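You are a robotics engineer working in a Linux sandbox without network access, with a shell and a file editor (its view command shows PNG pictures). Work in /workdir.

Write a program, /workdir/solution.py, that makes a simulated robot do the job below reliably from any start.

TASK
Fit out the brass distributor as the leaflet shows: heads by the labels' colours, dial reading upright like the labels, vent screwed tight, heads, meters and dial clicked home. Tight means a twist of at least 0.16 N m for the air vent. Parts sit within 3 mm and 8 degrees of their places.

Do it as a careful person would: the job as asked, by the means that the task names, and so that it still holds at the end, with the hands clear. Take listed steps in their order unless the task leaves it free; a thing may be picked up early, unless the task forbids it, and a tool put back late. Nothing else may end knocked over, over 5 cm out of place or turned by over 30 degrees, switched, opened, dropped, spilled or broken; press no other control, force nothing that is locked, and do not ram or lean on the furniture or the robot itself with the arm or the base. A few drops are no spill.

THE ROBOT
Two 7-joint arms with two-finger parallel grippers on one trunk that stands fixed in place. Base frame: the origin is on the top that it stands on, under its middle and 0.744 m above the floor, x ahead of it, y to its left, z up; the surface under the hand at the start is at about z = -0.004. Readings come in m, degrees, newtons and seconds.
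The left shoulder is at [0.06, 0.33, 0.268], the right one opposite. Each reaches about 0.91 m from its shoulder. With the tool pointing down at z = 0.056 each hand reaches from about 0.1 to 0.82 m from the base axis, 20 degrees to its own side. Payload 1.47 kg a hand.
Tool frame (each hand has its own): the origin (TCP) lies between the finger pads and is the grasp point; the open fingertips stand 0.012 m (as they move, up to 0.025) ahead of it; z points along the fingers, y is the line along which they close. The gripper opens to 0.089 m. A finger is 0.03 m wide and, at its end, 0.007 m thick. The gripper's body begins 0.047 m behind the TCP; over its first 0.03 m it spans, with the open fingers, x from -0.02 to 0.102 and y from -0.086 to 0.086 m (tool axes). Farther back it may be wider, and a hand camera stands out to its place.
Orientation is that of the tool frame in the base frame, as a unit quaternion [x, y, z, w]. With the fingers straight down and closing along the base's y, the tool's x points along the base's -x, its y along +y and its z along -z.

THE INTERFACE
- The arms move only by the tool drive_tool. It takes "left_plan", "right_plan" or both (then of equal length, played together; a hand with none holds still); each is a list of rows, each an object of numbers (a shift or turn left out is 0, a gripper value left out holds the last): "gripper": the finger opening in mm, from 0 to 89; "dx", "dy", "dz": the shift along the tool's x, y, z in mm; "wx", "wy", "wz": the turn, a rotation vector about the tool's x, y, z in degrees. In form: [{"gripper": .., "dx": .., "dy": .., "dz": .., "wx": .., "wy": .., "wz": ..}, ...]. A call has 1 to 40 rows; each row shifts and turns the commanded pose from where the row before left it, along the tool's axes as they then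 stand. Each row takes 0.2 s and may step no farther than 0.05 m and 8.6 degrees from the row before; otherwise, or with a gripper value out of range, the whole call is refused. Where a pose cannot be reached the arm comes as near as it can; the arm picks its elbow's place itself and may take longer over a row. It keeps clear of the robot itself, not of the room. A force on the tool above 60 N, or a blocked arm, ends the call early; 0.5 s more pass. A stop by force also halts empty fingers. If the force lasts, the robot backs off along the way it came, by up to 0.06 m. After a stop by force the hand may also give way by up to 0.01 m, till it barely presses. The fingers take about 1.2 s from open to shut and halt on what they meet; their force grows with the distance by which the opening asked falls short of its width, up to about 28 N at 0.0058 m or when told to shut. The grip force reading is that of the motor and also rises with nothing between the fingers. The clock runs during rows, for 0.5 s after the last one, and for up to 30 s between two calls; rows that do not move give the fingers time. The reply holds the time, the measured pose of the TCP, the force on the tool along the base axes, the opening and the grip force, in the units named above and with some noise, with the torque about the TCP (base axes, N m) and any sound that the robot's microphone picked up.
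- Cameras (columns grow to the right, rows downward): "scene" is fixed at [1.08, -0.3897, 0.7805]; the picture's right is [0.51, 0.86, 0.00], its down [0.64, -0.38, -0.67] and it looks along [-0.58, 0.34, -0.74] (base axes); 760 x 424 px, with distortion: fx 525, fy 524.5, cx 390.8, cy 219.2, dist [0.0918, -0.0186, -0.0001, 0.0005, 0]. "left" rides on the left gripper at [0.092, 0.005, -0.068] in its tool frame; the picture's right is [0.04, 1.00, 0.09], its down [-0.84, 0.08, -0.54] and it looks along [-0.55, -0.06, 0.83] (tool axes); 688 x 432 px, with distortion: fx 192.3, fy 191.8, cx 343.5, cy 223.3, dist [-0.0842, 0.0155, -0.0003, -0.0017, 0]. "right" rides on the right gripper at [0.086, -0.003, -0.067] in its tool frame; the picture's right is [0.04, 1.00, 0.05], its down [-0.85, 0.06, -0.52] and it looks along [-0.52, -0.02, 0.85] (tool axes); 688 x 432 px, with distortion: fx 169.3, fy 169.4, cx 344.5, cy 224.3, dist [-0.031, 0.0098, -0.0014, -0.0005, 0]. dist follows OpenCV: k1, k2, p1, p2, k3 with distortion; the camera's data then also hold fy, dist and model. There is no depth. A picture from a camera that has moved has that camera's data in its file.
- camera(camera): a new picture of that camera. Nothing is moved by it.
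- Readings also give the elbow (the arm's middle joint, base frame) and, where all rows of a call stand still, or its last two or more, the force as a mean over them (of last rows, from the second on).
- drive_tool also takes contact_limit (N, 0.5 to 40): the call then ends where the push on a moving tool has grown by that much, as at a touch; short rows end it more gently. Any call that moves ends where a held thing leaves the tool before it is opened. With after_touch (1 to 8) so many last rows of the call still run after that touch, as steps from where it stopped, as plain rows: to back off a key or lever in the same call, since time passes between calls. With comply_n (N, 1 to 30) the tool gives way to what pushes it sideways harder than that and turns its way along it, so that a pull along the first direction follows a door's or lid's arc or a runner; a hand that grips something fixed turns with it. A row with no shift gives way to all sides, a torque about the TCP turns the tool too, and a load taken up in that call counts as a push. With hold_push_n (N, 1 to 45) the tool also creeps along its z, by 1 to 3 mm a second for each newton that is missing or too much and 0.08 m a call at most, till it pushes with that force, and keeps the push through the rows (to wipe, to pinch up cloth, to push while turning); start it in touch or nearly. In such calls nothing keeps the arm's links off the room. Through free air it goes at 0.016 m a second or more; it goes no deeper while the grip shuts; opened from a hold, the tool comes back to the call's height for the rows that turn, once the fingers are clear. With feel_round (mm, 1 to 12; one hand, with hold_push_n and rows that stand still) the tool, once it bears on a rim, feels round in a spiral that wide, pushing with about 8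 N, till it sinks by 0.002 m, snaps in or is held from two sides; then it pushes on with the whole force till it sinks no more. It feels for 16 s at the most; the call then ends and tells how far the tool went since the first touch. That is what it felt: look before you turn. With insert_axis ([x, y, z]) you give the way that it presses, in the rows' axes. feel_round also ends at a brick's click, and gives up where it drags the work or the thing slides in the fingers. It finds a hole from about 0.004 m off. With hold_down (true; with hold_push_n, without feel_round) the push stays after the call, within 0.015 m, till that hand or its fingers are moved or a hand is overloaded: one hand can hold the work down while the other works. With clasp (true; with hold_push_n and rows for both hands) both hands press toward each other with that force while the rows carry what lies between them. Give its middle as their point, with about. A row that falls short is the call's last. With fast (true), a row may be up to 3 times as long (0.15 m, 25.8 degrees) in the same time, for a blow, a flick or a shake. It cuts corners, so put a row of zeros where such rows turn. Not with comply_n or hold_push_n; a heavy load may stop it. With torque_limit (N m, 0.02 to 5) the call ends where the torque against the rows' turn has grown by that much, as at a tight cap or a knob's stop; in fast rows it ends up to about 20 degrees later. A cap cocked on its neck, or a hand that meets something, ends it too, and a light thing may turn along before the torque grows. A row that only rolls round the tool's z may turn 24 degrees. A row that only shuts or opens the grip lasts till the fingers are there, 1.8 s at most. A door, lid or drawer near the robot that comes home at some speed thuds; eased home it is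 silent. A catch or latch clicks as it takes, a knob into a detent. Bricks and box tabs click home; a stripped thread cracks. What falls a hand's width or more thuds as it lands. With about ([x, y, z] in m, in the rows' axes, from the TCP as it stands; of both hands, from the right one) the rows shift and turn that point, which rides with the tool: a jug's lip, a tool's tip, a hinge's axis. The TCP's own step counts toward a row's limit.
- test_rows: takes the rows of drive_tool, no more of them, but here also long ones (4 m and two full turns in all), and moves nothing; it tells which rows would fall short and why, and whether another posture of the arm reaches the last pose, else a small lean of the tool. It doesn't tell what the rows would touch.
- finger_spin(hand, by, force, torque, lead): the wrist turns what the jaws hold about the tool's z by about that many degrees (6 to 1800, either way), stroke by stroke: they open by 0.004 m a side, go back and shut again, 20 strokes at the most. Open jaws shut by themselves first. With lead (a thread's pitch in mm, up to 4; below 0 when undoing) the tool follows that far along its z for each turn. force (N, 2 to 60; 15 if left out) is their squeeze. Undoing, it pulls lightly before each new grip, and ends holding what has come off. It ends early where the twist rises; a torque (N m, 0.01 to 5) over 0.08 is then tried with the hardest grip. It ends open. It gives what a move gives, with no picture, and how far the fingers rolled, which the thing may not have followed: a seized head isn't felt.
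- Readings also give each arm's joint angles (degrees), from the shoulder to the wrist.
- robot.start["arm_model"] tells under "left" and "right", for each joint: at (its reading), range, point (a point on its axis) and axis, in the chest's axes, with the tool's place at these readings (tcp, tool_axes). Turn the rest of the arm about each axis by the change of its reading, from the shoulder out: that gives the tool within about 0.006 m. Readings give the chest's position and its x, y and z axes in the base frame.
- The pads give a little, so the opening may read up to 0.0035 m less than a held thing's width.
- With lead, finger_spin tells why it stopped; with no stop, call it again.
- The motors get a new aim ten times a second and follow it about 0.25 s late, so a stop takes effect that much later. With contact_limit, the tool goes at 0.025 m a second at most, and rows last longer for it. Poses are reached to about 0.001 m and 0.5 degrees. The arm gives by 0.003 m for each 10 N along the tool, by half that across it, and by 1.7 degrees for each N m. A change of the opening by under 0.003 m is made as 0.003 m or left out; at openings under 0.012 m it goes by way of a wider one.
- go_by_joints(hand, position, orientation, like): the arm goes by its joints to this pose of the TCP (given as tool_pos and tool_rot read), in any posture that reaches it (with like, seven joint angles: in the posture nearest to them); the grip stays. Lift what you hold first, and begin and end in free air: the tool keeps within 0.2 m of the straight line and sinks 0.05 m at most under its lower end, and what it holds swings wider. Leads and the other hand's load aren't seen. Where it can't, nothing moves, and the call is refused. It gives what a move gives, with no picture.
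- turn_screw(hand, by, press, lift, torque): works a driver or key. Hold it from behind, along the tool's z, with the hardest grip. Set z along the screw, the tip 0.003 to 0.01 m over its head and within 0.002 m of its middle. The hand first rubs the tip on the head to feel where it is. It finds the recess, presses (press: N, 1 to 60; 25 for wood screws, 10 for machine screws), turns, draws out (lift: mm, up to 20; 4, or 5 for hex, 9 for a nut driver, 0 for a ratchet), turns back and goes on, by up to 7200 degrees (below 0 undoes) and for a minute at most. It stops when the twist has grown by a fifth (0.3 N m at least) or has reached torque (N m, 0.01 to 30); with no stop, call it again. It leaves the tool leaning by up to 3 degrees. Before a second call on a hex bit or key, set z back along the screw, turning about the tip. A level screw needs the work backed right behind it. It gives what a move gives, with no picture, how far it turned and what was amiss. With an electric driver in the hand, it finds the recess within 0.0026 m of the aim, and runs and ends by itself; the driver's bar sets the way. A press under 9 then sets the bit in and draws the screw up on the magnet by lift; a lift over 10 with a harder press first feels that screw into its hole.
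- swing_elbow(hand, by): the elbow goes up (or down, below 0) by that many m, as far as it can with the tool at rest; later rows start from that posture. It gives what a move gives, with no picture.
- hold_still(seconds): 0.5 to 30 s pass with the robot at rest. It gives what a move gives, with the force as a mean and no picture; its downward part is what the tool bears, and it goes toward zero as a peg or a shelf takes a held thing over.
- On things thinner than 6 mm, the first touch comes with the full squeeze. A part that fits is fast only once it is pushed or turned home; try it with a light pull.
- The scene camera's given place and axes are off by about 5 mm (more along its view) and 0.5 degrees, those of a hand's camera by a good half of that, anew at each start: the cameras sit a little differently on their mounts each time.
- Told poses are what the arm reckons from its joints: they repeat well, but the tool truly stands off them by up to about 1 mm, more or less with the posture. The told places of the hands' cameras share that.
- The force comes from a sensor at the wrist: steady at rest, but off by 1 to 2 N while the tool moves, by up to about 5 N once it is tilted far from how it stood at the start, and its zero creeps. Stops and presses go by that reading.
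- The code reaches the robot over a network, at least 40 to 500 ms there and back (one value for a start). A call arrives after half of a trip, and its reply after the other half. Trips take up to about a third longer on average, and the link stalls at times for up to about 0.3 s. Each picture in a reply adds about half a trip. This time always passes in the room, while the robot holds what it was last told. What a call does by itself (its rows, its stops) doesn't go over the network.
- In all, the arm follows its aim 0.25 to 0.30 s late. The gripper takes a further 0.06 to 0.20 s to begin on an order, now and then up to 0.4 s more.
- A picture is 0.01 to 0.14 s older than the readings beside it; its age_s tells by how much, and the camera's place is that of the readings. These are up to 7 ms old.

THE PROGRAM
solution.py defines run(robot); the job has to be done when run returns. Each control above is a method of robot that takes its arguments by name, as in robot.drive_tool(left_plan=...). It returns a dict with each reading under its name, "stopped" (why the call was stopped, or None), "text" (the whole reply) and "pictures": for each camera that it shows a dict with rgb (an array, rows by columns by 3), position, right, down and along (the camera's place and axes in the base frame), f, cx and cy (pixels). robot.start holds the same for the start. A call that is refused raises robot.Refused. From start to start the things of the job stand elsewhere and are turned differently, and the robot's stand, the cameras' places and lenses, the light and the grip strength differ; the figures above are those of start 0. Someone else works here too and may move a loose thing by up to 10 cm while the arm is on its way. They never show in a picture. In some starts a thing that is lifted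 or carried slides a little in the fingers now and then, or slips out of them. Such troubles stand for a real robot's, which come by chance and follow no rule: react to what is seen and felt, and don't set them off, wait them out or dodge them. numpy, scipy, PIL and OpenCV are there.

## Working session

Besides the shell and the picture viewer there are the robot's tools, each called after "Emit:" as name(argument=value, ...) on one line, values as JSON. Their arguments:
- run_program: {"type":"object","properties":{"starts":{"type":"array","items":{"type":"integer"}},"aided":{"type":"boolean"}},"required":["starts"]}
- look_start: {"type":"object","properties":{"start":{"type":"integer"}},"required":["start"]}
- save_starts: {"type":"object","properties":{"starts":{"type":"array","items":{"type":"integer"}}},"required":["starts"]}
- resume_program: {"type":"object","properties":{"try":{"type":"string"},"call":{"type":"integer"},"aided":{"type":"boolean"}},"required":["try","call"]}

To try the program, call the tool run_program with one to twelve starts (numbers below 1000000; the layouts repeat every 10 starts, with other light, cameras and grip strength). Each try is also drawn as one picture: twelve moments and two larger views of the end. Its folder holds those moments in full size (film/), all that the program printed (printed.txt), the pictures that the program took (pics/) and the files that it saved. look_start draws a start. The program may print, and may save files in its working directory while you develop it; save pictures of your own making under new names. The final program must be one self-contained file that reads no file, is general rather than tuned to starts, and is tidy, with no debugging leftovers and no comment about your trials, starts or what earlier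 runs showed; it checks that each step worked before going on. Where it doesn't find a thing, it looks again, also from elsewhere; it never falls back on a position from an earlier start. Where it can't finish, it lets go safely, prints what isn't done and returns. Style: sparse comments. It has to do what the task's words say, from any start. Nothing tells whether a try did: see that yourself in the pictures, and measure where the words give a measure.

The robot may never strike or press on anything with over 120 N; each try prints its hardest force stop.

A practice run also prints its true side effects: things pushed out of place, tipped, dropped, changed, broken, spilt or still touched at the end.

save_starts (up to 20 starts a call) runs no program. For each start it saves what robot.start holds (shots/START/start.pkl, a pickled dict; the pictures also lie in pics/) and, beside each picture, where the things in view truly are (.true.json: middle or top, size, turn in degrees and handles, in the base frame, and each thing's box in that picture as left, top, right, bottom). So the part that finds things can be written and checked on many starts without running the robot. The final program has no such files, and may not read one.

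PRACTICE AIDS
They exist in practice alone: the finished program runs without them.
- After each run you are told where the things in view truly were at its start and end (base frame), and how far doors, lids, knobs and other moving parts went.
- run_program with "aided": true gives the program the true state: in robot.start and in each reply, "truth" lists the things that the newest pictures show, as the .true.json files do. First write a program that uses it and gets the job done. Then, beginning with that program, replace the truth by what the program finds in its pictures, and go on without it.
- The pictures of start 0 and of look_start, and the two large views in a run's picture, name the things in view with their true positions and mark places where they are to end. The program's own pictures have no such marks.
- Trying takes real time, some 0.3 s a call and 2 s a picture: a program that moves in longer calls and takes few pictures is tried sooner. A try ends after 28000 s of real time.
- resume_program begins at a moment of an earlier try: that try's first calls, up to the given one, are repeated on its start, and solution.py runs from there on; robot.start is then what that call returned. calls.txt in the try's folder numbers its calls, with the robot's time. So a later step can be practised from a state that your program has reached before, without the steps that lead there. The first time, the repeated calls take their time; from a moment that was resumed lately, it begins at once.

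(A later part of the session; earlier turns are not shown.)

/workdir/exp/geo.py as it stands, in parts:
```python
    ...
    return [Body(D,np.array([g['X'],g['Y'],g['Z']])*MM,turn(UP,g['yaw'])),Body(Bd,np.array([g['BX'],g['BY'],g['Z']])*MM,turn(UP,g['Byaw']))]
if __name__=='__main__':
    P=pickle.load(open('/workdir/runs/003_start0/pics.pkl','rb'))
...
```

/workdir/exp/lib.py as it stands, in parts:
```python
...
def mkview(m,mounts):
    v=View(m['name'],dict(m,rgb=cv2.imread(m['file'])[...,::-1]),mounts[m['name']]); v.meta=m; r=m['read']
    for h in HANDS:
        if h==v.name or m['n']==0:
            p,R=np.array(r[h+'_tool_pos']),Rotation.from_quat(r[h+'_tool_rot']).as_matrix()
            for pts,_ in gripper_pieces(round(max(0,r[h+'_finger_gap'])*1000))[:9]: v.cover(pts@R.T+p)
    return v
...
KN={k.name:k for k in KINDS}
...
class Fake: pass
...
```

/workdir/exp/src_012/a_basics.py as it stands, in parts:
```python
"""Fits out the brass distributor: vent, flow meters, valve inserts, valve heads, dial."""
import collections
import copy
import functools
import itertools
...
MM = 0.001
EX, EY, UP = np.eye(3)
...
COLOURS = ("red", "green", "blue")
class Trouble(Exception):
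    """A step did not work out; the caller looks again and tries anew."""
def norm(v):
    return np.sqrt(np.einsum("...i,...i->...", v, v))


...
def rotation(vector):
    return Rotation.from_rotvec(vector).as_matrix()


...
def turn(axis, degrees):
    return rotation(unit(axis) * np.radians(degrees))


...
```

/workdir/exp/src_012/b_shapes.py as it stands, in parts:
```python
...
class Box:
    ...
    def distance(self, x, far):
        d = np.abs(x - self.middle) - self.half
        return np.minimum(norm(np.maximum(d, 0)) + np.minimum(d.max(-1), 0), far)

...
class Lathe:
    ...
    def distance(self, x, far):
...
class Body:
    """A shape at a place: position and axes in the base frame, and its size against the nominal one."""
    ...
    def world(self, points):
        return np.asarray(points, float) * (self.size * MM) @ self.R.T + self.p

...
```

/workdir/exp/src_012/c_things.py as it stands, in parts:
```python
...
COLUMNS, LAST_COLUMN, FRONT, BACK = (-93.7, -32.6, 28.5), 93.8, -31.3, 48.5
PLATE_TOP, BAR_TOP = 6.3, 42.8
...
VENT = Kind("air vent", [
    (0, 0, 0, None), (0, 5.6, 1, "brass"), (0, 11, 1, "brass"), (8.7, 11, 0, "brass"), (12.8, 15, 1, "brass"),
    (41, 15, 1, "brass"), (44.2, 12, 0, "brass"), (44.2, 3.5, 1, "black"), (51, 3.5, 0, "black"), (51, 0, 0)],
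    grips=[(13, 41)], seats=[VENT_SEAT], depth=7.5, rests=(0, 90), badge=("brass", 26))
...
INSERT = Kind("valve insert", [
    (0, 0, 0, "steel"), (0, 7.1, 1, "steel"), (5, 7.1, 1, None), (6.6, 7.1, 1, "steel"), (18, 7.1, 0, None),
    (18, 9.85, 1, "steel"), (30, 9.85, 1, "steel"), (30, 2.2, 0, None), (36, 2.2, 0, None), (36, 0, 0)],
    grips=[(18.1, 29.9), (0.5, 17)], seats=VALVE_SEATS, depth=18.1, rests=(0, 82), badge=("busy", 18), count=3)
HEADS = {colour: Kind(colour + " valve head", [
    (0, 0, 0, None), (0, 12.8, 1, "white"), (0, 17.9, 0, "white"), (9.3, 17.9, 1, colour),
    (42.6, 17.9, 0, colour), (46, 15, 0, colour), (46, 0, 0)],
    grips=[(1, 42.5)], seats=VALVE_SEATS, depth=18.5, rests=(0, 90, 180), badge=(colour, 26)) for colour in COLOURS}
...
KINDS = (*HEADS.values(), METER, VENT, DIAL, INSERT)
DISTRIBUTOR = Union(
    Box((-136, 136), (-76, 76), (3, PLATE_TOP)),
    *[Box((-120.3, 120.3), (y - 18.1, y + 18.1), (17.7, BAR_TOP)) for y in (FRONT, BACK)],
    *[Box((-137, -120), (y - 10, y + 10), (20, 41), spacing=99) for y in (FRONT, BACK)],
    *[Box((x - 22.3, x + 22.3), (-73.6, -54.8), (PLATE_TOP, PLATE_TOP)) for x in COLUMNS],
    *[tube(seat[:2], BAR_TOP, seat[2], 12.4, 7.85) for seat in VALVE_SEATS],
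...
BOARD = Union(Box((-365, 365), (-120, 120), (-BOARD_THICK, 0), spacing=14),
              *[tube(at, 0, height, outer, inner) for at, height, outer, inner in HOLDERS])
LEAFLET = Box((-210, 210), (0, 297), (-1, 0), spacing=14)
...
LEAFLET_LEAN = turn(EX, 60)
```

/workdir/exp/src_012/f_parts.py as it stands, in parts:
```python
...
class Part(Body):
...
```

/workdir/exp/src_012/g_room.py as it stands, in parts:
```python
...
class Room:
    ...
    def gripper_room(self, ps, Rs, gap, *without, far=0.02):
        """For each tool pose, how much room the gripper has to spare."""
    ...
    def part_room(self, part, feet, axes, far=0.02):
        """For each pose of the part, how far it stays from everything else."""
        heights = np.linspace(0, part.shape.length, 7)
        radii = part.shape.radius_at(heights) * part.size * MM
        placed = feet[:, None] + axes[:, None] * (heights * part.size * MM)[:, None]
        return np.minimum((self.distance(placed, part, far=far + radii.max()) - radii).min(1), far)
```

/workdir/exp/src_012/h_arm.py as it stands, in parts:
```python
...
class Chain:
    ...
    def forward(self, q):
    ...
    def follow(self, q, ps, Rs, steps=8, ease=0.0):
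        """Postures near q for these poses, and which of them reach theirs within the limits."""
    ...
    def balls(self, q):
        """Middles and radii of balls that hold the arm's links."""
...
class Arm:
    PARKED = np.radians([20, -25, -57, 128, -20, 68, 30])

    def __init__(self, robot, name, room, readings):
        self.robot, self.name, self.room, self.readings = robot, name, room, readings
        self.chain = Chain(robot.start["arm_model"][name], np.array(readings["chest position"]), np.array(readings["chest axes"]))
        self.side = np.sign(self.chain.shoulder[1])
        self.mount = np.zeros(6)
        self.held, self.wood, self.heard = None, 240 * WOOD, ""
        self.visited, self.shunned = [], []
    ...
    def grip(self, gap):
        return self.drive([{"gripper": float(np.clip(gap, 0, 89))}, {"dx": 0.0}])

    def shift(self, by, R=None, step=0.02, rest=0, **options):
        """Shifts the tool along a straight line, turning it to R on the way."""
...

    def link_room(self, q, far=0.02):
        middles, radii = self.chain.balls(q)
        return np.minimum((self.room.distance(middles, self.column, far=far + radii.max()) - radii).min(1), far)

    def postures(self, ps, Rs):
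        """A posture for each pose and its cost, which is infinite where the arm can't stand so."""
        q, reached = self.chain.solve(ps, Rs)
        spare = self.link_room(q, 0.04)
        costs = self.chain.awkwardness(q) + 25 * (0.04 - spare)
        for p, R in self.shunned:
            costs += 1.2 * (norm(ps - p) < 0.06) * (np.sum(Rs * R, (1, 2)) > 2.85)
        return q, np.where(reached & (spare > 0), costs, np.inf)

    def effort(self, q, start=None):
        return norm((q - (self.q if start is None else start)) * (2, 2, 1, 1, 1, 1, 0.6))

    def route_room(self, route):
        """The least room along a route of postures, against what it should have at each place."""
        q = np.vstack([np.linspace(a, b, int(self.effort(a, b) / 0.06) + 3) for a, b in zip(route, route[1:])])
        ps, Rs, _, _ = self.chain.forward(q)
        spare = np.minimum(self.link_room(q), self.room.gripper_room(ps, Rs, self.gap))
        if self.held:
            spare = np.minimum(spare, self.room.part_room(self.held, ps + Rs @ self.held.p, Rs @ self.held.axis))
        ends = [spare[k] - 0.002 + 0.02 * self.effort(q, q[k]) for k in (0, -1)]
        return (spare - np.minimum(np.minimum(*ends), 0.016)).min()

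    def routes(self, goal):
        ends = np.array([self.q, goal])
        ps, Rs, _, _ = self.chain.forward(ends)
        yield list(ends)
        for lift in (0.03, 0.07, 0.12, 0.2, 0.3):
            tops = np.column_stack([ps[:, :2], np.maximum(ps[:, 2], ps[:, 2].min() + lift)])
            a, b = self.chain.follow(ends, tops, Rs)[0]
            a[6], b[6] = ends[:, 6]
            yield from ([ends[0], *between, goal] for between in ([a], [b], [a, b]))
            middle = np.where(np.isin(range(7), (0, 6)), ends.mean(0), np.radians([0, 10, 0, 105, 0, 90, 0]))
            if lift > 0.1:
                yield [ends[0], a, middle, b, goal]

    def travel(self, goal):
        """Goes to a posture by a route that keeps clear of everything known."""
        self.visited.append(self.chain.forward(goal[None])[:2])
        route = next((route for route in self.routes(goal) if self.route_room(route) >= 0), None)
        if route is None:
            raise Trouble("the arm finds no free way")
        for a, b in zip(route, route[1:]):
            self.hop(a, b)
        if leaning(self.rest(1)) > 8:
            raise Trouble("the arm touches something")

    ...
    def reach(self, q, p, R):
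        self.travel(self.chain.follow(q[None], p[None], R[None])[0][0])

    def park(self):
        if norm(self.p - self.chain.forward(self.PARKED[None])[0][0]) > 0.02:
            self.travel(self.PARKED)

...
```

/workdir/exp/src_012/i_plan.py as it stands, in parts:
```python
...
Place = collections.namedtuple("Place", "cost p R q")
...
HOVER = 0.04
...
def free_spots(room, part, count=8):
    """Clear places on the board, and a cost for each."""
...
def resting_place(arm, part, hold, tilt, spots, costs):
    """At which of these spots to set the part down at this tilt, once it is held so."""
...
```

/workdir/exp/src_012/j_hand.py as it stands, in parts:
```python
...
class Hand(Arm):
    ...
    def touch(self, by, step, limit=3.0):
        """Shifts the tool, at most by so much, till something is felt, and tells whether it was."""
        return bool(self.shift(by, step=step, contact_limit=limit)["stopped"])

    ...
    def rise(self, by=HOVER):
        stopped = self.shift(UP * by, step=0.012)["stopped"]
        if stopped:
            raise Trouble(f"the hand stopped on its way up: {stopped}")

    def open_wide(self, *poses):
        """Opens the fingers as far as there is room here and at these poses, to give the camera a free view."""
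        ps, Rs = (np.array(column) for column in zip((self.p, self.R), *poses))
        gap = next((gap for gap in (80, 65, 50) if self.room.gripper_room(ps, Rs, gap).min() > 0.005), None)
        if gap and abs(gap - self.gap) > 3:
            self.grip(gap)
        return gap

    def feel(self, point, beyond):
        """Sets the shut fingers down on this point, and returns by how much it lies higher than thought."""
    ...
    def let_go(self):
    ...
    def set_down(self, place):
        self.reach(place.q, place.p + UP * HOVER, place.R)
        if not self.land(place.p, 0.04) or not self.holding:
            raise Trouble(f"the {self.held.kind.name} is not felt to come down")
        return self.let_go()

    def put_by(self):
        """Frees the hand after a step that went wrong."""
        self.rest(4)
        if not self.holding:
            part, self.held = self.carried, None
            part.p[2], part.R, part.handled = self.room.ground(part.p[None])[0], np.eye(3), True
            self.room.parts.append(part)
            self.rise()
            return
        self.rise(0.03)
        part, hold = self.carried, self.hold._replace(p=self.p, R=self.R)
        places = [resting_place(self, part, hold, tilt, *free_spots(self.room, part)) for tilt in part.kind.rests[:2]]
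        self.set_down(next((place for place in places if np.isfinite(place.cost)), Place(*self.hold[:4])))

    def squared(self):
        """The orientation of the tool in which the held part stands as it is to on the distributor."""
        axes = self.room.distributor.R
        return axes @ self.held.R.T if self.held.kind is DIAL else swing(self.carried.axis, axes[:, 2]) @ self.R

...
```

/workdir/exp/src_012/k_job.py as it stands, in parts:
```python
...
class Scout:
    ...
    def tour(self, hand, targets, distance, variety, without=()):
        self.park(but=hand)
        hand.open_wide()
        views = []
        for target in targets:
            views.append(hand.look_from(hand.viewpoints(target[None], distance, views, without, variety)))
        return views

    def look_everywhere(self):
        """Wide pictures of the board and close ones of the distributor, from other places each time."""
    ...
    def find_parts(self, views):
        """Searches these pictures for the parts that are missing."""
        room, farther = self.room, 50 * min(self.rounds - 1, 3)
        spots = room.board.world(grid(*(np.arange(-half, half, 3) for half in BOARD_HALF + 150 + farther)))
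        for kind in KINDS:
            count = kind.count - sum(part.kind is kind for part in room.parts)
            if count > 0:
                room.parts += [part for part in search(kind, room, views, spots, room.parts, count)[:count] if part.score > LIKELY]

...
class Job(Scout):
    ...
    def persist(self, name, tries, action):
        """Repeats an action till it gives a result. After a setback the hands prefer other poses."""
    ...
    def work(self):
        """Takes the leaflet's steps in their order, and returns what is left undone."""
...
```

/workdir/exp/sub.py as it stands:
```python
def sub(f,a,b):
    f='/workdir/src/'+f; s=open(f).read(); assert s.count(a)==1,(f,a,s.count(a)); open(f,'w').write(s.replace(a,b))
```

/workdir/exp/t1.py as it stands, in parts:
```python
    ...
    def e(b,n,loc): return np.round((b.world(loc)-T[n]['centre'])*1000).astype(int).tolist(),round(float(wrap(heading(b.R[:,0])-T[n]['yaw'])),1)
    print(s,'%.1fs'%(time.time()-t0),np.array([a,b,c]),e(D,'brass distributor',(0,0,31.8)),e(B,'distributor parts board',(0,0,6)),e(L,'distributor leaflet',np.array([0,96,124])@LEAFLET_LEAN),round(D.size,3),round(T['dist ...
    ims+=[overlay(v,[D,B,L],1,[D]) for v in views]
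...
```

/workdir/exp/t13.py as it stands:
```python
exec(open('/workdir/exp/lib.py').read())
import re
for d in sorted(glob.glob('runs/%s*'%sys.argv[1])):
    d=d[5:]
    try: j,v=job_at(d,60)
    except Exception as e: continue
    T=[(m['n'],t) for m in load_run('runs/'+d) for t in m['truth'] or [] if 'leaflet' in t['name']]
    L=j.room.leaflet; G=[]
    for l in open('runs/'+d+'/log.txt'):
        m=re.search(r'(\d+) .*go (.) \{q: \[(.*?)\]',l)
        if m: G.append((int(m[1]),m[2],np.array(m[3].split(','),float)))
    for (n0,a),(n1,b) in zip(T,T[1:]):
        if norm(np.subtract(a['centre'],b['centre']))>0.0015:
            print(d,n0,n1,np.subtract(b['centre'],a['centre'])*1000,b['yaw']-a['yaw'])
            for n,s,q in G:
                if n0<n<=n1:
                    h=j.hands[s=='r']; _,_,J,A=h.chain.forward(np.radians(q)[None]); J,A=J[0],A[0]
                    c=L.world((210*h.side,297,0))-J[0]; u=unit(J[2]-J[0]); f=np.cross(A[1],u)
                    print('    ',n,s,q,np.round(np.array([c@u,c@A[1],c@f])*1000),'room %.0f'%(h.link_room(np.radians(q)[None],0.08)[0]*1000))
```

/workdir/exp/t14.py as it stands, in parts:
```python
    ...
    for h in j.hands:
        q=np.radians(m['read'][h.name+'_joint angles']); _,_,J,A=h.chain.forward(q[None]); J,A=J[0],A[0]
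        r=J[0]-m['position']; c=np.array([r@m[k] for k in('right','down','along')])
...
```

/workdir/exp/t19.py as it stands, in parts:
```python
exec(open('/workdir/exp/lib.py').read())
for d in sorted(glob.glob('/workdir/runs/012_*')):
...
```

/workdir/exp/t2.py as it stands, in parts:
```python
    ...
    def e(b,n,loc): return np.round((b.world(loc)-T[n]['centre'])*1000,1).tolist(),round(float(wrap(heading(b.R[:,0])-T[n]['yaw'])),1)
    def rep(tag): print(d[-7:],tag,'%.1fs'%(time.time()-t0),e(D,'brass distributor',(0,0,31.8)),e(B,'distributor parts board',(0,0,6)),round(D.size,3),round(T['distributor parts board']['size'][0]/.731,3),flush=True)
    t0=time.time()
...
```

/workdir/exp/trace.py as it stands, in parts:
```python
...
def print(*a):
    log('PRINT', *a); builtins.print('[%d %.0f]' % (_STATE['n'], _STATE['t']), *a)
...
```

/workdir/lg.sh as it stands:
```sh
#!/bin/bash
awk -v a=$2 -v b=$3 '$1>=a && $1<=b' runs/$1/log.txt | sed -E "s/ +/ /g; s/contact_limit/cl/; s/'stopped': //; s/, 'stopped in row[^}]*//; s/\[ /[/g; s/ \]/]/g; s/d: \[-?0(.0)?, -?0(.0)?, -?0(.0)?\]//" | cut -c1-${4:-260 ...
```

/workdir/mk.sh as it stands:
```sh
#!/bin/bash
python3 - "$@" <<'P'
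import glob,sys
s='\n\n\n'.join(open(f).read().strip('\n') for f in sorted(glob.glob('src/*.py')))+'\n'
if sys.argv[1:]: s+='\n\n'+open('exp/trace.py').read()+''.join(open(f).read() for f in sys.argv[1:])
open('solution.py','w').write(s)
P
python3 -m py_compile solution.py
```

```bash
cd /workdir && export OMP_NUM_THREADS=1 OPENBLAS_NUM_THREADS=1 && python3 - <<'E'
exec(open('exp/sub.py').read())
sub('h_arm.py','''    def link_room(self, q, far=0.02):
        middles, radii = self.chain.balls(q)
        return np.minimum((self.room.distance(middles, self.column, far=far + radii.max()) - radii).min(1), far)
''','''    def link_room(self, q, far):
        """For each posture, the room around each of the arm's balls."""
        middles, radii = self.chain.balls(q)
        return np.minimum(self.room.distance(middles, self.column, far=far + radii.max()) - radii, far)
''')
sub('h_arm.py','spare = self.link_room(q, 0.04)','spare = self.link_room(q, 0.04).min(1)')
s=open('src/h_arm.py').read()
a=s.index('    def route_room'); b=s.index('    def routes')
s=s[:a]+'''    def shortfall(self, route):
        """By how much a route of postures leaves less room than is wished; infinite where the hand would touch."""
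        q = np.vstack([np.linspace(a, b, int(self.effort(a, b) / 0.06) + 3) for a, b in zip(route, route[1:])])
        ps, Rs, _, _ = self.chain.forward(q)
        spare = self.room.gripper_room(ps, Rs, self.gap)
        if self.held:
            spare = np.minimum(spare, self.room.part_room(self.held, ps + Rs @ self.held.p, Rs @ self.held.axis))
        wished = np.minimum(*[spare[k] - 0.002 + 0.02 * self.effort(q, q[k]) for k in (0, -1)])
        if (spare < wished.clip(max=0.004)).any():
            return np.inf
        links = self.link_room(q, 0.016)
        return (wished.clip(max=0.016) - spare).max(initial=0) + (links[[0, -1]].min(0) - 0.003 - links).max(initial=0)

'''+s[b:]
open('src/h_arm.py','w').write(s)
sub('h_arm.py','''        route = next((route for route in self.routes(goal) if self.route_room(route) >= 0), None)
        if route is None:
            raise Trouble("the arm finds no free way")
        for a, b in zip(route, route[1:]):
''','''        least, best = 0.03, None
        for route in self.routes(goal):
            shortfall = self.shortfall(route)
            if shortfall < least - MM:
                least, best = shortfall, route
            if least < MM:
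                break
        if best is None:
            if self.p[2] < self.room.table + 0.2:
                self.shift(UP * 0.03, step=0.004, contact_limit=5.0)
            raise Trouble("the arm finds no free way")
        for a, b in zip(best, best[1:]):
''')
sub('j_hand.py','''        self.rise(0.03)
        part, hold = self.carried, self.hold._replace(p=self.p, R=self.R)
        places = [resting_place(self, part, hold, tilt, *free_spots(self.room, part)) for tilt in part.kind.rests[:2]]
        self.set_down(next((place for place in places if np.isfinite(place.cost)), Place(*self.hold[:4])))
''','''        self.rise(0.03)
        part, hold = self.carried, self.hold._replace(p=self.p, R=self.R)
        places = [resting_place(self, part, hold, tilt, *free_spots(self.room, part)) for tilt in part.kind.rests[:2]]
        place = next((place for place in places if np.isfinite(place.cost)), self.hold)
        with contextlib.suppress(Trouble):
            self.reach(place.q, place.p + UP * HOVER, place.R)
        self.land(np.append(self.p[:2], place.p[2]), 0.04)
        self.let_go()
''')
sub('a_basics.py','import collections\n','import collections\nimport contextlib\n')
sub('k_job.py','''        for kind in KINDS:
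            count = kind.count - sum''','''        spots = spots[np.minimum(*[norm(spots - hand.chain.shoulder) for hand in self.hands]) < Arm.REACH]
        for kind in KINDS:
            count = kind.count - sum''')
sub('h_arm.py','''    PARKED = np.radians''','''    REACH = 0.93
    PARKED = np.radians''')
E
cat > exp/dry.py <<'E'
exec(open('/workdir/exp/lib.py').read())
class Kin:
    class Refused(Exception): pass
    def __init__(s,start): s.start=start; s.n=0; s.qs=[]
    def put(s,h,q):
        p,R=h.chain.forward(q[None])[:2]; s.qs.append((h,h.q,q))
        return {h.name+'_tool_pos':p[0],h.name+'_tool_rot':Rotation.from_matrix(R[0]).as_quat(),h.name+'_joint angles':np.degrees(q),'text':'','stopped':None}
    def go_by_joints(s,hand,like,**k): s.n+=1; return s.put(s.H[hand],np.radians(like))
    def drive_tool(s,left_plan=None,right_plan=None,**k):
        h=s.H['left' if left_plan else 'right']; p,R,g=h.p,h.R,h.gap
        for r in left_plan or right_plan:
            p=p+R@[r.get(a,0)*MM for a in('dx','dy','dz')]; R=R@rotation(np.radians([r.get(a,0) for a in('wx','wy','wz')])); g=r.get('gripper',g)
        return {**s.put(h,h.chain.follow(h.q[None],p[None],R[None])[0][0]),h.name+'_finger_gap':max(g,getattr(h,'w',0))*MM}
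def look(s):
    v=Fake(); v.eye=s.p+s.R@(0.089,0,-0.068); v.axes=s.R[:,[1,0,2]]; return v
Arm.look=look
def approach(s,part,hold):
    if not s.open_wide((hold.p+UP*HOVER,hold.R)): s.grip(hold.opening)
    s.reach(hold.q,hold.p+UP*HOVER,hold.R); s.w=hold.width; return hold.p
Hand.approach=approach
def land(s,p,b): s.shift(p-s.p); return True
Hand.land=land
def bring(s,place,seat):
    kind=s.held.kind; s.reach(place.q,place.p+UP*(kind.depth+(36 if kind in HEADS.values() else 24))*MM,place.R); s.land(place.p,0)
Hand.bring=bring
def fasten(s,hand,step):
    part=hand.let_go(); hand.w=0; hand.open_wide(); part.fitted=True
    if part.kind not in (VENT,INSERT):
        try: hand.feel(part.top,0.008); hand.rise()
        except Trouble as t: print('  press',part.kind.name,t)
        hand.open_wide()
    return True
Job.fasten=fasten
def inspect(s,hand,part): s.tour(hand,[part.middle]*2,0.17,0,[part]); s.seq+=hand.name[0]; return part
Job.inspect=inspect
def dry(n,seed):
    rng=np.random.default_rng(seed); st=pickle.load(open('shots/%d/start.pkl'%n,'rb')); T=[]
    for c in ('scene','left','right'):
        X=json.load(open('shots/%d/pics/000_%s.true.json'%(n,c)))
        for t in (X if isinstance(X,list) else X['things']):
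            if not any(u['name']==t['name'] and u['centre']==t['centre'] for u in T): T.append(t)
    G={t['name']:t for t in T}; r=Kin(st); j=Job(r); r.H={h.name:h for h in j.hands}; room=j.room; j.seq=''
    def body(shape,t,R,c,size): b=Body(shape,np.zeros(3),R,size); b.p=np.array(t['centre'])-b.world(c); return b
    t=G['brass distributor']; size=t['size'][0]/0.272; room.distributor=body(DISTRIBUTOR,t,turn(UP,t['yaw']),(0,0,31.8),size)
    t=G['distributor parts board']; room.board=body(BOARD,t,turn(UP,t['yaw']),(0,0,0),size); room.board.p[2]=room.distributor.p[2]
    t=G['distributor leaflet']; room.leaflet=body(LEAFLET,t,turn(UP,t['yaw'])@LEAFLET_LEAN,(0,148.5,0),1); room.leaflet.p+=turn(UP,t['yaw'])@(0,-0.022,0.005)
    L=copy.copy(room.leaflet); room.leaflet.p=room.leaflet.p+rng.normal(size=3)*0.005
    for t in T:
        if t['name'] in KN:
            k=KN[t['name']]
            for _ in range(50):
                a=turn(UP,rng.uniform(0,360))@turn(EY,t['tilt'])@UP; p=Part(k,np.array(t['centre'])-a*k.shape.length/2*size*MM,a,size)
                if room.part_room(p,p.p[None]+0.002*UP,a[None])[0]>0: break
            room.parts.append(p)
    out=[]; globals()['print']=lambda *a: out.append(' '.join(map(str,a)))
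    def survey(e):
        j.park(); j.look_everywhere(); h=j.hands[j.rounds%2-1]; j.park(but=h); h.feel(room.distributor.world((64,BACK,BAR_TOP)),0.005); h.rise(0.06); return COLOURS
    j.survey=survey; fo=j.fit_out
    def fit_out(step): j.seq+=' '+step.kind.name.split()[-1][0].upper(); return fo(step)
    j.fit_out=fit_out; t0=time.time(); undone=j.work(); j.persist('w',4,j.withdraw)
    room.leaflet,room.leaflet_margin,room.parts=L,0,[]; worst=np.min([h.link_room(np.linspace(a,b,8),0.05).min(0) for h,a,b in r.qs],0)
    del globals()['print']
    print(n,seed,'UNDONE %s'%undone if undone else 'ok',j.seq,'hops',r.n,'t %.0f'%(time.time()-t0),'links %.0f'%(worst[:11].min()*1000),np.round(worst[11:].reshape(3,2).min(1)*1000),dict(collections.Counter(out)),flush=True)
    return j
if __name__=='__main__':
    for n in sys.argv[2:]: dry(int(n),int(sys.argv[1]))
E
(timeout 560 python3 exp/dry.py 0 5 1 6 8 3 > v/d1.txt 2>&1 & timeout 560 python3 exp/dry.py 0 15 0 2 4 7 9 > v/d2.txt 2>&1; wait); cat v/d1.txt v/d2.txt
```

```text
5 0 ok  Vll Mrr Mrr Mrrr Ir Ir Ir Hll Hll Hlll Dl hops 144 t 52 links 41 [21. 25. 49.] {}
1 0 ok  Vll Mrrr Mrrl Mrrr Ir Ir Ir Hllll Hlll Hll Dl hops 165 t 119 links 35 [19. 21. 44.] {}
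6 0 ok  Vll Ml Mrrr Mlll Ir Ir Irrr Hll Hll Hl Dl hops 144 t 110 links 29 [23. 24. 37.] {}
8 0 ok  Vlr Mrr Mrrl Mrrl Ir Ir Irrr Hll Hl Hll Dll hops 150 t 50 links 38 [29. 31. 46.] {}
3 0 ok  Vrl Mrr Mrrr Mrrr Ir Ir Irr Hll Hll Hlll Dl hops 153 t 52 links 40 [37. 17. 36.] {}
15 0 ok  Vll Mrr Mrr Mrrr Ir Ir Ir Hll Hll Hlll Dl hops 136 t 57 links 50 [23. 25. 49.] {}
0 0 ok  Vll Mrr Mrrr Mrrr Ir Ir Ir Hlll Hlll Hlll Dl hops 151 t 65 links 46 [46. 40. 39.] {}
2 0 ok  Vll Mr Mrrl Mrrl Ir Ir Ir Hll Hll Hlll Dl hops 151 t 50 links 40 [16. 11. 46.] {}
Traceback (most recent call last):
  File "/workdir/exp/dry.py", line 66, in <module>
    for n in sys.argv[2:]: dry(int(n),int(sys.argv[1]))
                           ~~~^^^^^^^^^^^^^^^^^^^^^^^^^
  File "/workdir/exp/dry.py", line 60, in dry
    j.fit_out=fit_out; t0=time.time(); undone=j.work(); j.persist('w',4,j.withdraw)
                                              ~~~~~~^^
  File "/workdir/src/k_job.py", line 301, in work
    return [step.kind.name for step in itertools.dropwhile(self.fit_out, steps)]
                                       ~~~~~~~~~~~~~~~~~~~^^^^^^^^^^^^^^^^^^^^^
  File "/workdir/exp/dry.py", line 59, in fit_out
    def fit_out(step): j.seq+=' '+step.kind.name.split()[-1][0].upper(); return fo(step)
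                                                                                ~~^^^^^^
  File "/workdir/src/k_job.py", line 292, in fit_out
    return self.persist(step.kind.name, self.TRIES, action)
           ~~~~~~~~~~~~^^^^^^^^^^^^^^^^^^^^^^^^^^^^^^^^^^^^
  File "/workdir/src/k_job.py", line 272, in persist
    result = action()
  File "/workdir/src/k_job.py", line 287, in action
    return self.advance(step)
           ~~~~~~~~~~~~^^^^^^
  File "/workdir/src/k_job.py", line 234, in advance
    part, hand = self.choose(step)
                 ~~~~~~~~~~~^^^^^^
  File "/workdir/src/k_job.py", line 199, in choose
    self.find_parts(sum(self.look_everywhere(), []))
    ~~~~~~~~~~~~~~~^^^^^^^^^^^^^^^^^^^^^^^^^^^^^^^^^
  File "/workdir/src/k_job.py", line 92, in find_parts
    room.parts += [part for part in search(kind, room, views, spots, room.parts, count)[:count] if part.score > LIKELY]
                                    ~~~~~~^^^^^^^^^^^^^^^^^^^^^^^^^^^^^^^^^^^^^^^^^^^^^
  File "/workdir/src/f_parts.py", line 130, in search
    weight = (view.pixel_size(spots) < 0.004) / view.pixel_size(spots).clip(0.001)
              ^^^^^^^^^^^^^^^
AttributeError: 'Fake' object has no attribute 'pixel_size'
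```

```bash
cd /workdir && ./mk.sh exp/dbg.py
```

```text
(no output)
```

Emit:
run_program(starts=[1,5,31,35,38,52,59], aided=true)

```text
start 1: the program ran to its end; ended at 1515 s after 833 calls; force stops 0; side effects: none; picture: runs/013_start1/film.png
truly, at the start (base frame, m): brass distributor middle [0.505, 0.083, 0.04], turned 88.0 degrees; valve insert middle [0.502, -0.228, 0.025], turned 15.0 degrees; valve insert middle [0.567, -0.204, 0.025], turned 126.0 degrees; valve insert middle [0.635, -0.183, 0.016], turned 3.0 degrees; red valve head middle [0.606, 0.303, 0.025], turned -134.0 degrees; flow meter middle [0.462, -0.095, 0.017], turned -27.0 degrees; green valve head middle [0.69, 0.394, 0.022], turned 22.0 degrees; flow meter middle [0.404, -0.133, 0.017], turned -179.0 degrees; blue valve head middle [0.494, 0.576, 0.016], turned 126.0 degrees; flow meter middle [0.452, -0.266, 0.017], turned 131.0 degrees; air vent middle [0.424, 0.279, 0.022], turned 33.0 degrees; temperature dial middle [0.46, 0.43, 0.023], turned 74.0 degrees; distributor parts board middle [0.503, 0.079, 0.013], turned 88.0 degrees; distributor leaflet middle [0.196, 0.017, 0.13], turned 89.0 degrees
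truly, at the end (base frame, m): brass distributor middle [0.505, 0.083, 0.04], turned 88.0 degrees; red valve head middle [0.534, -0.016, 0.077], turned 91.0 degrees; flow meter middle [0.453, 0.051, 0.084], turned 91.0 degrees; green valve head middle [0.537, 0.048, 0.077], turned -63.0 degrees; flow meter middle [0.45, -0.013, 0.084], turned -73.0 degrees; blue valve head middle [0.539, 0.112, 0.077], turned 72.0 degrees; flow meter middle [0.455, 0.115, 0.084], turned 131.0 degrees; air vent middle [0.458, 0.185, 0.079], turned 170.0 degrees; temperature dial middle [0.542, 0.181, 0.071], turned 86.0 degrees
[69 145] air vent: the hand stopped on its way up: stopped in row 5 (left hand): the held thing left the tool; the commanded pose is now the measured one
[78 157] air vent: the air vent is no longer where it was
[114 222] air vent: the hand stopped on its way up: stopped in row 5 (left hand): the held thing left the tool; the commanded pose is now the measured one
[537 1028] red valve head: the arm stopped short: stopped (left hand): the held thing left the tool; the commanded pose is now the measured one
[680 1262] blue valve head: the arm touches something
[738 1350] temperature dial: the temperature dial is no longer where it was
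[744 1357] temperature dial: the temperature dial is no longer where it was
[833 1515] The distributor is fitted out.

start 5: the program ran to its end; ended at 1225 s after 703 calls; force stops 0; side effects: none; picture: runs/013_start5/film.png
truly, at the start (base frame, m): brass distributor middle [0.517, -0.116, 0.031], turned 176.0 degrees; valve insert middle [0.661, -0.314, 0.017], turned -156.0 degrees; valve insert middle [0.589, -0.413, 0.017], turned 61.0 degrees; valve insert middle [0.665, -0.482, 0.008], turned 59.0 degrees; red valve head middle [0.505, 0.081, 0.017], turned -74.0 degrees; flow meter middle [0.493, -0.266, 0.008], turned 92.0 degrees; green valve head middle [0.527, 0.212, 0.017], turned 22.0 degrees; flow meter middle [0.456, -0.312, 0.008], turned 49.0 degrees; blue valve head middle [0.633, 0.24, 0.013], turned -13.0 degrees; flow meter middle [0.547, -0.454, 0.008], turned -64.0 degrees; air vent middle [0.408, 0.103, 0.014], turned 54.0 degrees; temperature dial middle [0.378, 0.221, 0.015], turned -38.0 degrees; distributor leaflet middle [0.222, -0.162, 0.123], turned 103.0 degrees; distributor parts board middle [0.516, -0.096, 0.005], turned 100.0 degrees
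truly, at the end (base frame, m): brass distributor middle [0.517, -0.116, 0.031], turned 177.0 degrees; red valve head middle [0.614, -0.09, 0.067], turned -110.0 degrees; flow meter middle [0.547, -0.167, 0.073], turned -75.0 degrees; green valve head middle [0.552, -0.086, 0.067], turned -50.0 degrees; flow meter middle [0.485, -0.163, 0.073], turned 150.0 degrees; blue valve head middle [0.49, -0.082, 0.066], turned 1.0 degrees; flow meter middle [0.609, -0.17, 0.074], turned 112.0 degrees; air vent middle [0.419, -0.159, 0.068], turned 87.0 degrees; temperature dial middle [0.424, -0.078, 0.061], turned 176.0 degrees
[410 791] valve insert: the valve insert is no longer where it was
[703 1225] The distributor is fitted out.

start 31: the simulator could not run this start; take another

start 35: the program ran to its end; ended at 1430 s after 749 calls; force stops 0; side effects: none; picture: runs/013_start35/film.png
truly, at the start (base frame, m): brass distributor middle [0.476, -0.01, 0.033], turned -178.0 degrees; valve insert middle [0.638, -0.194, 0.018], turned -151.0 degrees; valve insert middle [0.576, -0.299, 0.018], turned 66.0 degrees; valve insert middle [0.627, -0.39, 0.009], turned 74.0 degrees; red valve head middle [0.444, 0.184, 0.018], turned -69.0 degrees; flow meter middle [0.467, -0.162, 0.009], turned 98.0 degrees; green valve head middle [0.448, 0.314, 0.018], turned -152.0 degrees; flow meter middle [0.429, -0.214, 0.01], turned -170.0 degrees; blue valve head middle [0.501, 0.361, 0.018], turned -83.0 degrees; flow meter middle [0.538, -0.344, 0.009], turned -58.0 degrees; air vent middle [0.344, 0.194, 0.015], turned 60.0 degrees; temperature dial middle [0.304, 0.312, 0.016], turned -33.0 degrees; distributor leaflet middle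 [0.201, -0.065, 0.123], turned 103.0 degrees; distributor parts board middle [0.473, 0.009, 0.006], turned 105.0 degrees
truly, at the end (base frame, m): brass distributor middle [0.476, -0.011, 0.033], turned -178.0 degrees; red valve head middle [0.574, 0.026, 0.07], turned -104.0 degrees; flow meter middle [0.577, -0.059, 0.078], turned 36.0 degrees; green valve head middle [0.509, 0.024, 0.07], turned -132.0 degrees; flow meter middle [0.512, -0.061, 0.078], turned 23.0 degrees; blue valve head middle [0.444, 0.022, 0.07], turned 98.0 degrees; flow meter middle [0.447, -0.063, 0.078], turned -47.0 degrees; air vent middle [0.377, -0.066, 0.072], turned 68.0 degrees; temperature dial middle [0.374, 0.019, 0.064], turned -177.0 degrees
[244 564] flow meter: the hand stopped on its way up: stopped in row 5 (left hand): the held thing left the tool; the commanded pose is now the measured one
[347 734] valve insert: the arm stopped short: stopped (right hand): the held thing left the tool; the commanded pose is now the measured one
[359 755] valve insert: the valve insert is no longer where it was
[483 996] valve insert: the arm stopped short: stopped (left hand): the held thing left the tool; the commanded pose is now the measured one
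[749 1430] The distributor is fitted out.

start 38: the program ran to its end; ended at 1497 s after 735 calls; force stops 0; side effects: none; picture: runs/013_start38/film.png
truly, at the start (base frame, m): brass distributor middle [0.456, 0.094, 0.034], turned 175.0 degrees; valve insert middle [0.572, -0.157, 0.019], turned 167.0 degrees; valve insert middle [0.67, -0.203, 0.002], turned -75.0 degrees; valve insert middle [0.577, -0.044, 0.019], turned -170.0 degrees; red valve head middle [0.544, 0.279, 0.011], turned -152.0 degrees; flow meter middle [0.428, -0.065, 0.011], turned 84.0 degrees; green valve head middle [0.438, 0.372, 0.025], turned 104.0 degrees; flow meter middle [0.422, -0.113, 0.011], turned 23.0 degrees; blue valve head middle [0.486, 0.427, 0.019], turned 111.0 degrees; flow meter middle [0.501, -0.22, 0.011], turned -7.0 degrees; air vent middle [0.331, 0.298, 0.016], turned -26.0 degrees; temperature dial middle [0.287, 0.375, 0.014], turned 85.0 degrees; distributor parts board middle [0.447, 0.102, 0.008], turned 104.0 degrees; distributor leaflet middle [0.196, 0.013, 0.126], turned 103.0 degrees
truly, at the end (base frame, m): brass distributor middle [0.457, 0.094, 0.034], turned 175.0 degrees; red valve head middle [0.553, 0.117, 0.068], turned -44.0 degrees; flow meter middle [0.485, 0.043, 0.076], turned -27.0 degrees; green valve head middle [0.492, 0.122, 0.068], turned 99.0 degrees; flow meter middle [0.424, 0.048, 0.076], turned -19.0 degrees; blue valve head middle [0.431, 0.128, 0.068], turned 158.0 degrees; flow meter middle [0.546, 0.037, 0.076], turned -51.0 degrees; air vent middle [0.358, 0.054, 0.07], turned -67.0 degrees; temperature dial middle [0.365, 0.133, 0.063], turned 174.0 degrees
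[317 754] flow meter: the hand stopped on its way up: stopped in row 5 (right hand): the held thing left the tool; the commanded pose is now the measured one
[330 776] flow meter: the flow meter is no longer where it was
[735 1497] The distributor is fitted out.

start 52: the program ran to its end; ended at 1141 s after 648 calls; force stops 0; side effects: none; picture: runs/013_start52/film.png
truly, at the start (base frame, m): brass distributor middle [0.471, 0.072, 0.037], turned -178.0 degrees; valve insert middle [0.481, -0.184, 0.024], turned -62.0 degrees; valve insert middle [0.472, -0.118, 0.024], turned -94.0 degrees; valve insert middle [0.459, -0.243, 0.024], turned -4.0 degrees; red valve head middle [0.647, 0.186, 0.015], turned 93.0 degrees; flow meter middle [0.38, -0.125, 0.016], turned 10.0 degrees; green valve head middle [0.54, 0.332, 0.024], turned 89.0 degrees; flow meter middle [0.421, -0.155, 0.037], turned 87.0 degrees; blue valve head middle [0.649, 0.389, 0.015], turned 9.0 degrees; flow meter middle [0.411, -0.238, 0.016], turned 107.0 degrees; air vent middle [0.433, 0.279, 0.021], turned 123.0 degrees; temperature dial middle [0.444, 0.39, 0.024], turned 87.0 degrees; distributor leaflet middle [0.194, 0.049, 0.13], turned 84.0 degrees; distributor parts board middle [0.486, 0.093, 0.012], turned 87.0 degrees
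truly, at the end (base frame, m): brass distributor middle [0.471, 0.072, 0.037], turned -179.0 degrees; red valve head middle [0.564, 0.107, 0.073], turned -169.0 degrees; flow meter middle [0.505, 0.024, 0.079], turned -168.0 degrees; green valve head middle [0.503, 0.105, 0.072], turned -57.0 degrees; flow meter middle [0.566, 0.026, 0.08], turned 89.0 degrees; blue valve head middle [0.441, 0.104, 0.072], turned 96.0 degrees; flow meter middle [0.443, 0.023, 0.079], turned -30.0 degrees; air vent middle [0.377, 0.021, 0.073], turned 1.0 degrees; temperature dial middle [0.375, 0.102, 0.065], turned -178.0 degrees
[454 850] red valve head: the red valve head is no longer where it was
[460 855] red valve head: the red valve head is no longer where it was
[648 1141] The distributor is fitted out.

start 59: the program ran to its end; ended at 1106 s after 667 calls; force stops 0; side effects: none; picture: runs/013_start59/film.png
truly, at the start (base frame, m): brass distributor middle [0.468, -0.122, 0.039], turned 154.0 degrees; valve insert middle [0.617, -0.332, 0.024], turned 177.0 degrees; valve insert middle [0.615, -0.381, 0.024], turned 141.0 degrees; valve insert middle [0.509, -0.285, 0.024], turned 63.0 degrees; red valve head middle [0.54, 0.078, 0.024], turned -58.0 degrees; flow meter middle [0.419, -0.323, 0.016], turned 69.0 degrees; green valve head middle [0.52, 0.15, 0.024], turned -10.0 degrees; flow meter middle [0.41, -0.359, 0.016], turned 154.0 degrees; blue valve head middle [0.624, 0.287, 0.016], turned -71.0 degrees; flow meter middle [0.438, -0.467, 0.016], turned 170.0 degrees; air vent middle [0.391, 0.113, 0.021], turned -123.0 degrees; temperature dial middle [0.411, 0.246, 0.022], turned -19.0 degrees; distributor parts board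 middle [0.495, -0.105, 0.012], turned 91.0 degrees; distributor leaflet middle [0.17, 0.001, 0.13], turned 91.0 degrees
truly, at the end (base frame, m): brass distributor middle [0.468, -0.122, 0.039], turned 154.0 degrees; red valve head middle [0.569, -0.136, 0.075], turned -117.0 degrees; flow meter middle [0.476, -0.182, 0.082], turned 129.0 degrees; green valve head middle [0.513, -0.108, 0.075], turned -72.0 degrees; flow meter middle [0.533, -0.21, 0.082], turned 19.0 degrees; blue valve head middle [0.456, -0.079, 0.075], turned 93.0 degrees; flow meter middle [0.419, -0.154, 0.082], turned -98.0 degrees; air vent middle [0.358, -0.124, 0.077], turned -159.0 degrees; temperature dial middle [0.395, -0.049, 0.069], turned 154.0 degrees
[667 1106] The distributor is fitted out.
```

```bash
cd /workdir && export OMP_NUM_THREADS=1 OPENBLAS_NUM_THREADS=1; grep "leant" runs/013_start*/log.txt | sed -E 's/ +/ /g' | cut -c6-230; ./lg.sh 013_start1 672 690 220; python3 exp/t13.py 013; cat exp/scan.py; python3 exp/scan.py 013 2.5; grep END runs/013*/log.txt
```

```text
013_start1/log.txt: 135 258.4 dt l {contact_limit: 3.0, d: [-30.2, 0.1, 17.6]} [522. 361.3 41.8] F [0.0, 0.0, -0.9] gap 31.3 {'the left upper arm leant on something, up to 6 N': ''}
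013_start1/log.txt: 597 1124.0 go l {q: [-31, 57, 8, 69, 40, 95, -137], dq: 0} [613.7 404.9 75.2] F [-0.1, 0.4, 0.0] gap 37.2 {'the left upper arm leant on something, up to 12 N': ''}
013_start1/log.txt: 599 1127.6 dt l {contact_limit: 3.0, d: [-30.6, 0.2, 17.7]} [614.3 404.3 38.9] F [0.1, 0.2, -0.3] gap 37.2 {'the left upper arm leant on something, up to 6 N': ''}
013_start1/log.txt: 600 1129.9 dt l {contact_limit: 3.0, d: [-38.9, 0.8, 21.8]} [614.5 404.5 34.3] F [-0.1, 0.5, -0.3] gap 37.2 {'stopped': 'stopped in row 8 (left hand): TOUCH', 'the left upper arm leant on something, up to 
013_start1/log.txt: 601 1131.5 dt l {d: [0.0, 0, 0], g: 47} [613.9 403.5 34.2] F [0.1, 0.4, -0.1] gap 47.1 {'the left upper arm leant on something, up to 13 N': ''}
013_start1/log.txt: 602 1133.5 dt l {d: [51.9, -0.2, -30.0]} [614. 403.9 94.2] F [0.0, 0.5, -0.6] gap 47.1 {'the left upper arm leant on something, up to 14 N': ''}
013_start1/log.txt: 603 1135.5 dt l {d: [0.0, 0, 0], g: 80} [614.1 404. 94.1] F [-0.1, 0.4, -0.4] gap 80.0 {'the left upper arm leant on something, up to 5 N': ''}
013_start1/log.txt: 604 1137.6 go l {q: [-34, 47, 12, 66, 39, 104, -134], dq: 2} [614.7 403.2 213.3] F [0.2, 0.5, -0.4] gap 80.0 {'the left upper arm leant on something, up to 8 N': ''}
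013_start1/log.txt: 678 1260.2 go l {q: [-31, 59, 6, 53, 28, 119, -147], dq: 0} [558.1 445.7 146.8] F [-0.1, 0.8, -0.5] gap 36.9 {'the left upper arm leant on something, up to 12 N': ''}
013_start1/log.txt: 679 1261.3 go l {q: [-31, 64, 6, 54, 27, 113, -147], dq: 0} [558.1 446. 77.4] F [-0.1, 0.7, -0.5] gap 36.9 {'the left upper arm leant on something, up to 22 N': ''}
013_start1/log.txt: 680 1262.3 dt l {d: [0.0, 0, 0]} [558. 445.6 77.2] F [0.2, 0.6, -0.4] gap 36.9 {'the left upper arm leant on something, up to 13 N': ''}
013_start1/log.txt: 681 1263.9 dt l {d: [0.0, 0, 0]} [558. 445.5 77.2] F [0.2, 0.5, -0.5] gap 36.9 {'the left upper arm leant on something, up to 11 N': ''}
013_start1/log.txt: 682 1265.3 dt l {d: [25.9, 0.0, -15.1]} [558. 445.9 106.2] F [0.2, 0.6, -0.6] gap 36.9 {'the left upper arm leant on something, up to 15 N': ''}
013_start1/log.txt: 683 1267.2 go l {q: [-21, 48, 7, 84, 33, 96, -146], dq: 2} [540.9 308.1 76.3] F [0.1, 0.6, -0.5] gap 36.9 {'the left upper arm leant on something, up to 31 N': ''}
013_start38/log.txt: 34 61.8 go l {q: [-38, -22, 0, 148, 0, 54, 142], dq: 0} [328.3 535.3 175.7] F [-0.4, 0.2, -0.3] gap 79.9 {'the left upper arm leant on something, up to 5 N': ''}
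013_start52/log.txt: 563 1014.4 go l {q: [-38, 42, 8, 94, 50, 79, -137], dq: 1} [589.8 437.3 83.9] F [-0.1, -0.7, 0.6] gap 35.2 {'the left upper arm leant on something, up to 16 N': ''}
013_start52/log.txt: 564 1015.2 dt l {d: [0.0, 0, 0]} [589.6 437.4 83.8] F [-0.2, -0.7, 0.5] gap 35.2 {'the left upper arm leant on something, up to 7 N': ''}
013_start52/log.txt: 565 1017.7 dt l {contact_limit: 3.0, d: [-29.4, -0.7, 18.1]} [590.8 436.4 49.7] F [0.0, -0.6, 0.7] gap 35.2 {'the left upper arm leant on something, up to 15 N': ''}
013_start52/log.txt: 566 1019.9 dt l {contact_limit: 3.0, d: [-39.4, 0.2, 22.5]} [591.5 436.3 44.6] F [-0.2, -0.7, 1.2] gap 35.2 {'stopped': 'stopped in row 8 (left hand): TOUCH', 'the left upper arm leant on something, up to
013_start52/log.txt: 567 1021.1 dt l {d: [0.0, 0, 0], g: 45} [591.3 436.4 44.4] F [-0.2, -0.8, 0.9] gap 45.6 {'the left upper arm leant on something, up to 14 N': ''}
013_start52/log.txt: 568 1023.0 dt l {d: [51.9, 0.1, -30.0]} [590.9 435.8 104.4] F [-0.2, -0.7, 0.6] gap 45.6 {'the left upper arm leant on something, up to 14 N': ''}
013_start59/log.txt: 533 929.4 go l {q: [-20, 34, 8, 96, 49, 85, -139], dq: 0} [583.4 266.2 149.8] F [0.3, 0.7, -0.6] gap 36.6 {'the left upper arm leant on something, up to 5 N': ''}
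 672 1247.7 dt l {, g: 52} [492.3 569.8 73.4] F [0.2, 0.5, -0.3] gap 51.5 
 673 1250.3 dt l {cl: 3.0, d: [16.1, -7.8, 30.4]} [493. 568.4 38.] F [0.4, 0.6, 0.0] gap 51.5 
 674 1252.2 dt l {cl: 3.0, d: [2.2, 0.1, 4.5]} [492.5 569.2 33.3] F [0.3, 0.7, -0.1] gap 51.5 
 675 1254.0 dt l {, g: 0} [492.4 569.5 32.4] F [0.0, 0.6, -0.2] gap 36.9 
 676 1255.8 dt l {d: [-22.6, 10.5, -43.4]} [491.8 569.6 82.8] F [0.1, 0.5, -0.8] gap 36.9 
 677 1258.1 go l {q: [-29, 35, 1, 95, -19, 68, -129], dq: 0} [501.3 632.6 71.4] F [0.2, 0.8, -0.5] gap 36.9 
 678 1260.2 go l {q: [-31, 59, 6, 53, 28, 119, -147], dq: 0} [558.1 445.7 146.8] F [-0.1, 0.8, -0.5] gap 36.9 {'the left upper arm leant on something, up to 12 N': ''}
 679 1261.3 go l {q: [-31, 64, 6, 54, 27, 113, -147], dq: 0} [558.1 446. 77.4] F [-0.1, 0.7, -0.5] gap 36.9 {'the left upper arm leant on something, up to 22 N': ''}
 680 1262.3 dt l {} [558. 445.6 77.2] F [0.2, 0.6, -0.4] gap 36.9 {'the left upper arm leant on something, up to 13 N': ''}
 680 1262.3 PRINT blue valve head: the arm touches something
 681 1263.9 dt l {} [558. 445.5 77.2] F [0.2, 0.5, -0.5] gap 36.9 {'the left upper arm leant on something, up to 11 N': ''}
 682 1265.3 dt l {d: [25.9, 0.0, -15.1]} [558. 445.9 106.2] F [0.2, 0.6, -0.6] gap 36.9 {'the left upper arm leant on something, up to 15 N': ''}
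 683 1267.2 go l {q: [-21, 48, 7, 84, 33, 96, -146], dq: 2} [540.9 308.1 76.3] F [0.1, 0.6, -0.5] gap 36.9 {'the left upper arm leant on something, up to 31 N': ''}
 684 1268.2 dt l {} [541. 308.6 76.7] F [0.2, 0.6, -0.6] gap 36.9 
 685 1271.0 dt l {cl: 3.0, d: [-30.4, -0.1, 17.5]} [541.2 309.2 41.4] F [0.1, 0.7, -0.2] gap 36.9 
 686 1272.8 dt l {cl: 3.0, d: [-38.5, -0.3, 23.0]} [541.6 308.9 38.3] F [0.1, 0.5, 0.6] gap 36.9 {'stopped in row 6 (left hand): TOUCH'}
 687 1274.2 dt l {, g: 47} [541.6 308.9 38.2] F [0.0, 0.5, -0.1] gap 46.8 
 688 1276.2 dt l {d: [52.0, 0.1, -29.9]} [541. 308.8 98.3] F [0.4, 0.7, -0.2] gap 46.8 
 688 1276.2 LETGO blue valve head 
 689 1278.4 dt l {, g: 80} [541.1 308.6 98.5] F [0.2, 0.5, -0.4] gap 80.0 
 690 1279.5 go l {q: [-22, 43, 8, 84, 34, 100, -144], dq: 0} [540.7 309. 128.6] F [0.4, 0.5, -0.5] gap 80.0 
013_start1 579 650 [-1.  3.  0.] -2.0
import re,sys,glob,numpy as np
for f in sorted(glob.glob('/workdir/runs/%s*/log.txt'%sys.argv[1])):
    out=[]
    for l in open(f):
        m=re.search(r'(HELD|INSPECT|APPROACH|CONFIRM).*ERR \[(.*?)\] tilt (\d+)/(\d+)',l)
        if m:
            e=np.array(m[2].split(),float)
            if np.linalg.norm(e)>float(sys.argv[2]) or abs(int(m[3])-int(m[4]))>4: out.append(re.sub(' +',' ',l.strip())[:140])
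    print(f.split('/')[3]); print('\n'.join(out))
013_start1
213 494.6 HELD flow meter ERR [ 1.2 -0.6 3.4] tilt 0/0
447 886.5 HELD valve insert ERR [-0.8 -0.8 3. ] tilt 0/1
013_start35

013_start38

013_start5

013_start52

013_start59

runs/013_start1/log.txt: 833 1514.9 END cpu 135.44 real 1546.54 MB 422
runs/013_start35/log.txt: 749 1430.2 END cpu 135.84 real 1508.03 MB 431
runs/013_start38/log.txt: 735 1497.0 END cpu 183.59 real 1603.21 MB 456
runs/013_start5/log.txt: 703 1224.8 END cpu 104.48 real 1484.77 MB 413
runs/013_start52/log.txt: 648 1140.7 END cpu 120.54 real 1255.48 MB 422
runs/013_start59/log.txt: 667 1106.3 END cpu 114.7 real 1252.38 MB 426Traceback (most recent call last):
  File "/workdir/exp/t13.py", line 19, in <module>
    print('    ',n,s,q,np.round(np.array([c@u,c@A[1],c@f])*1000),'room %.0f'%(h.link_room(np.radians(q)[None],0.08)[0]*1000))
                                                                 ~~~~~~~~~~~^^~~~~~~~~~~~~~~~~~~~~~~~~~~~~~~~~~~~~~~~~~~~~~~
TypeError: only length-1 arrays can be converted to Python scalars
```

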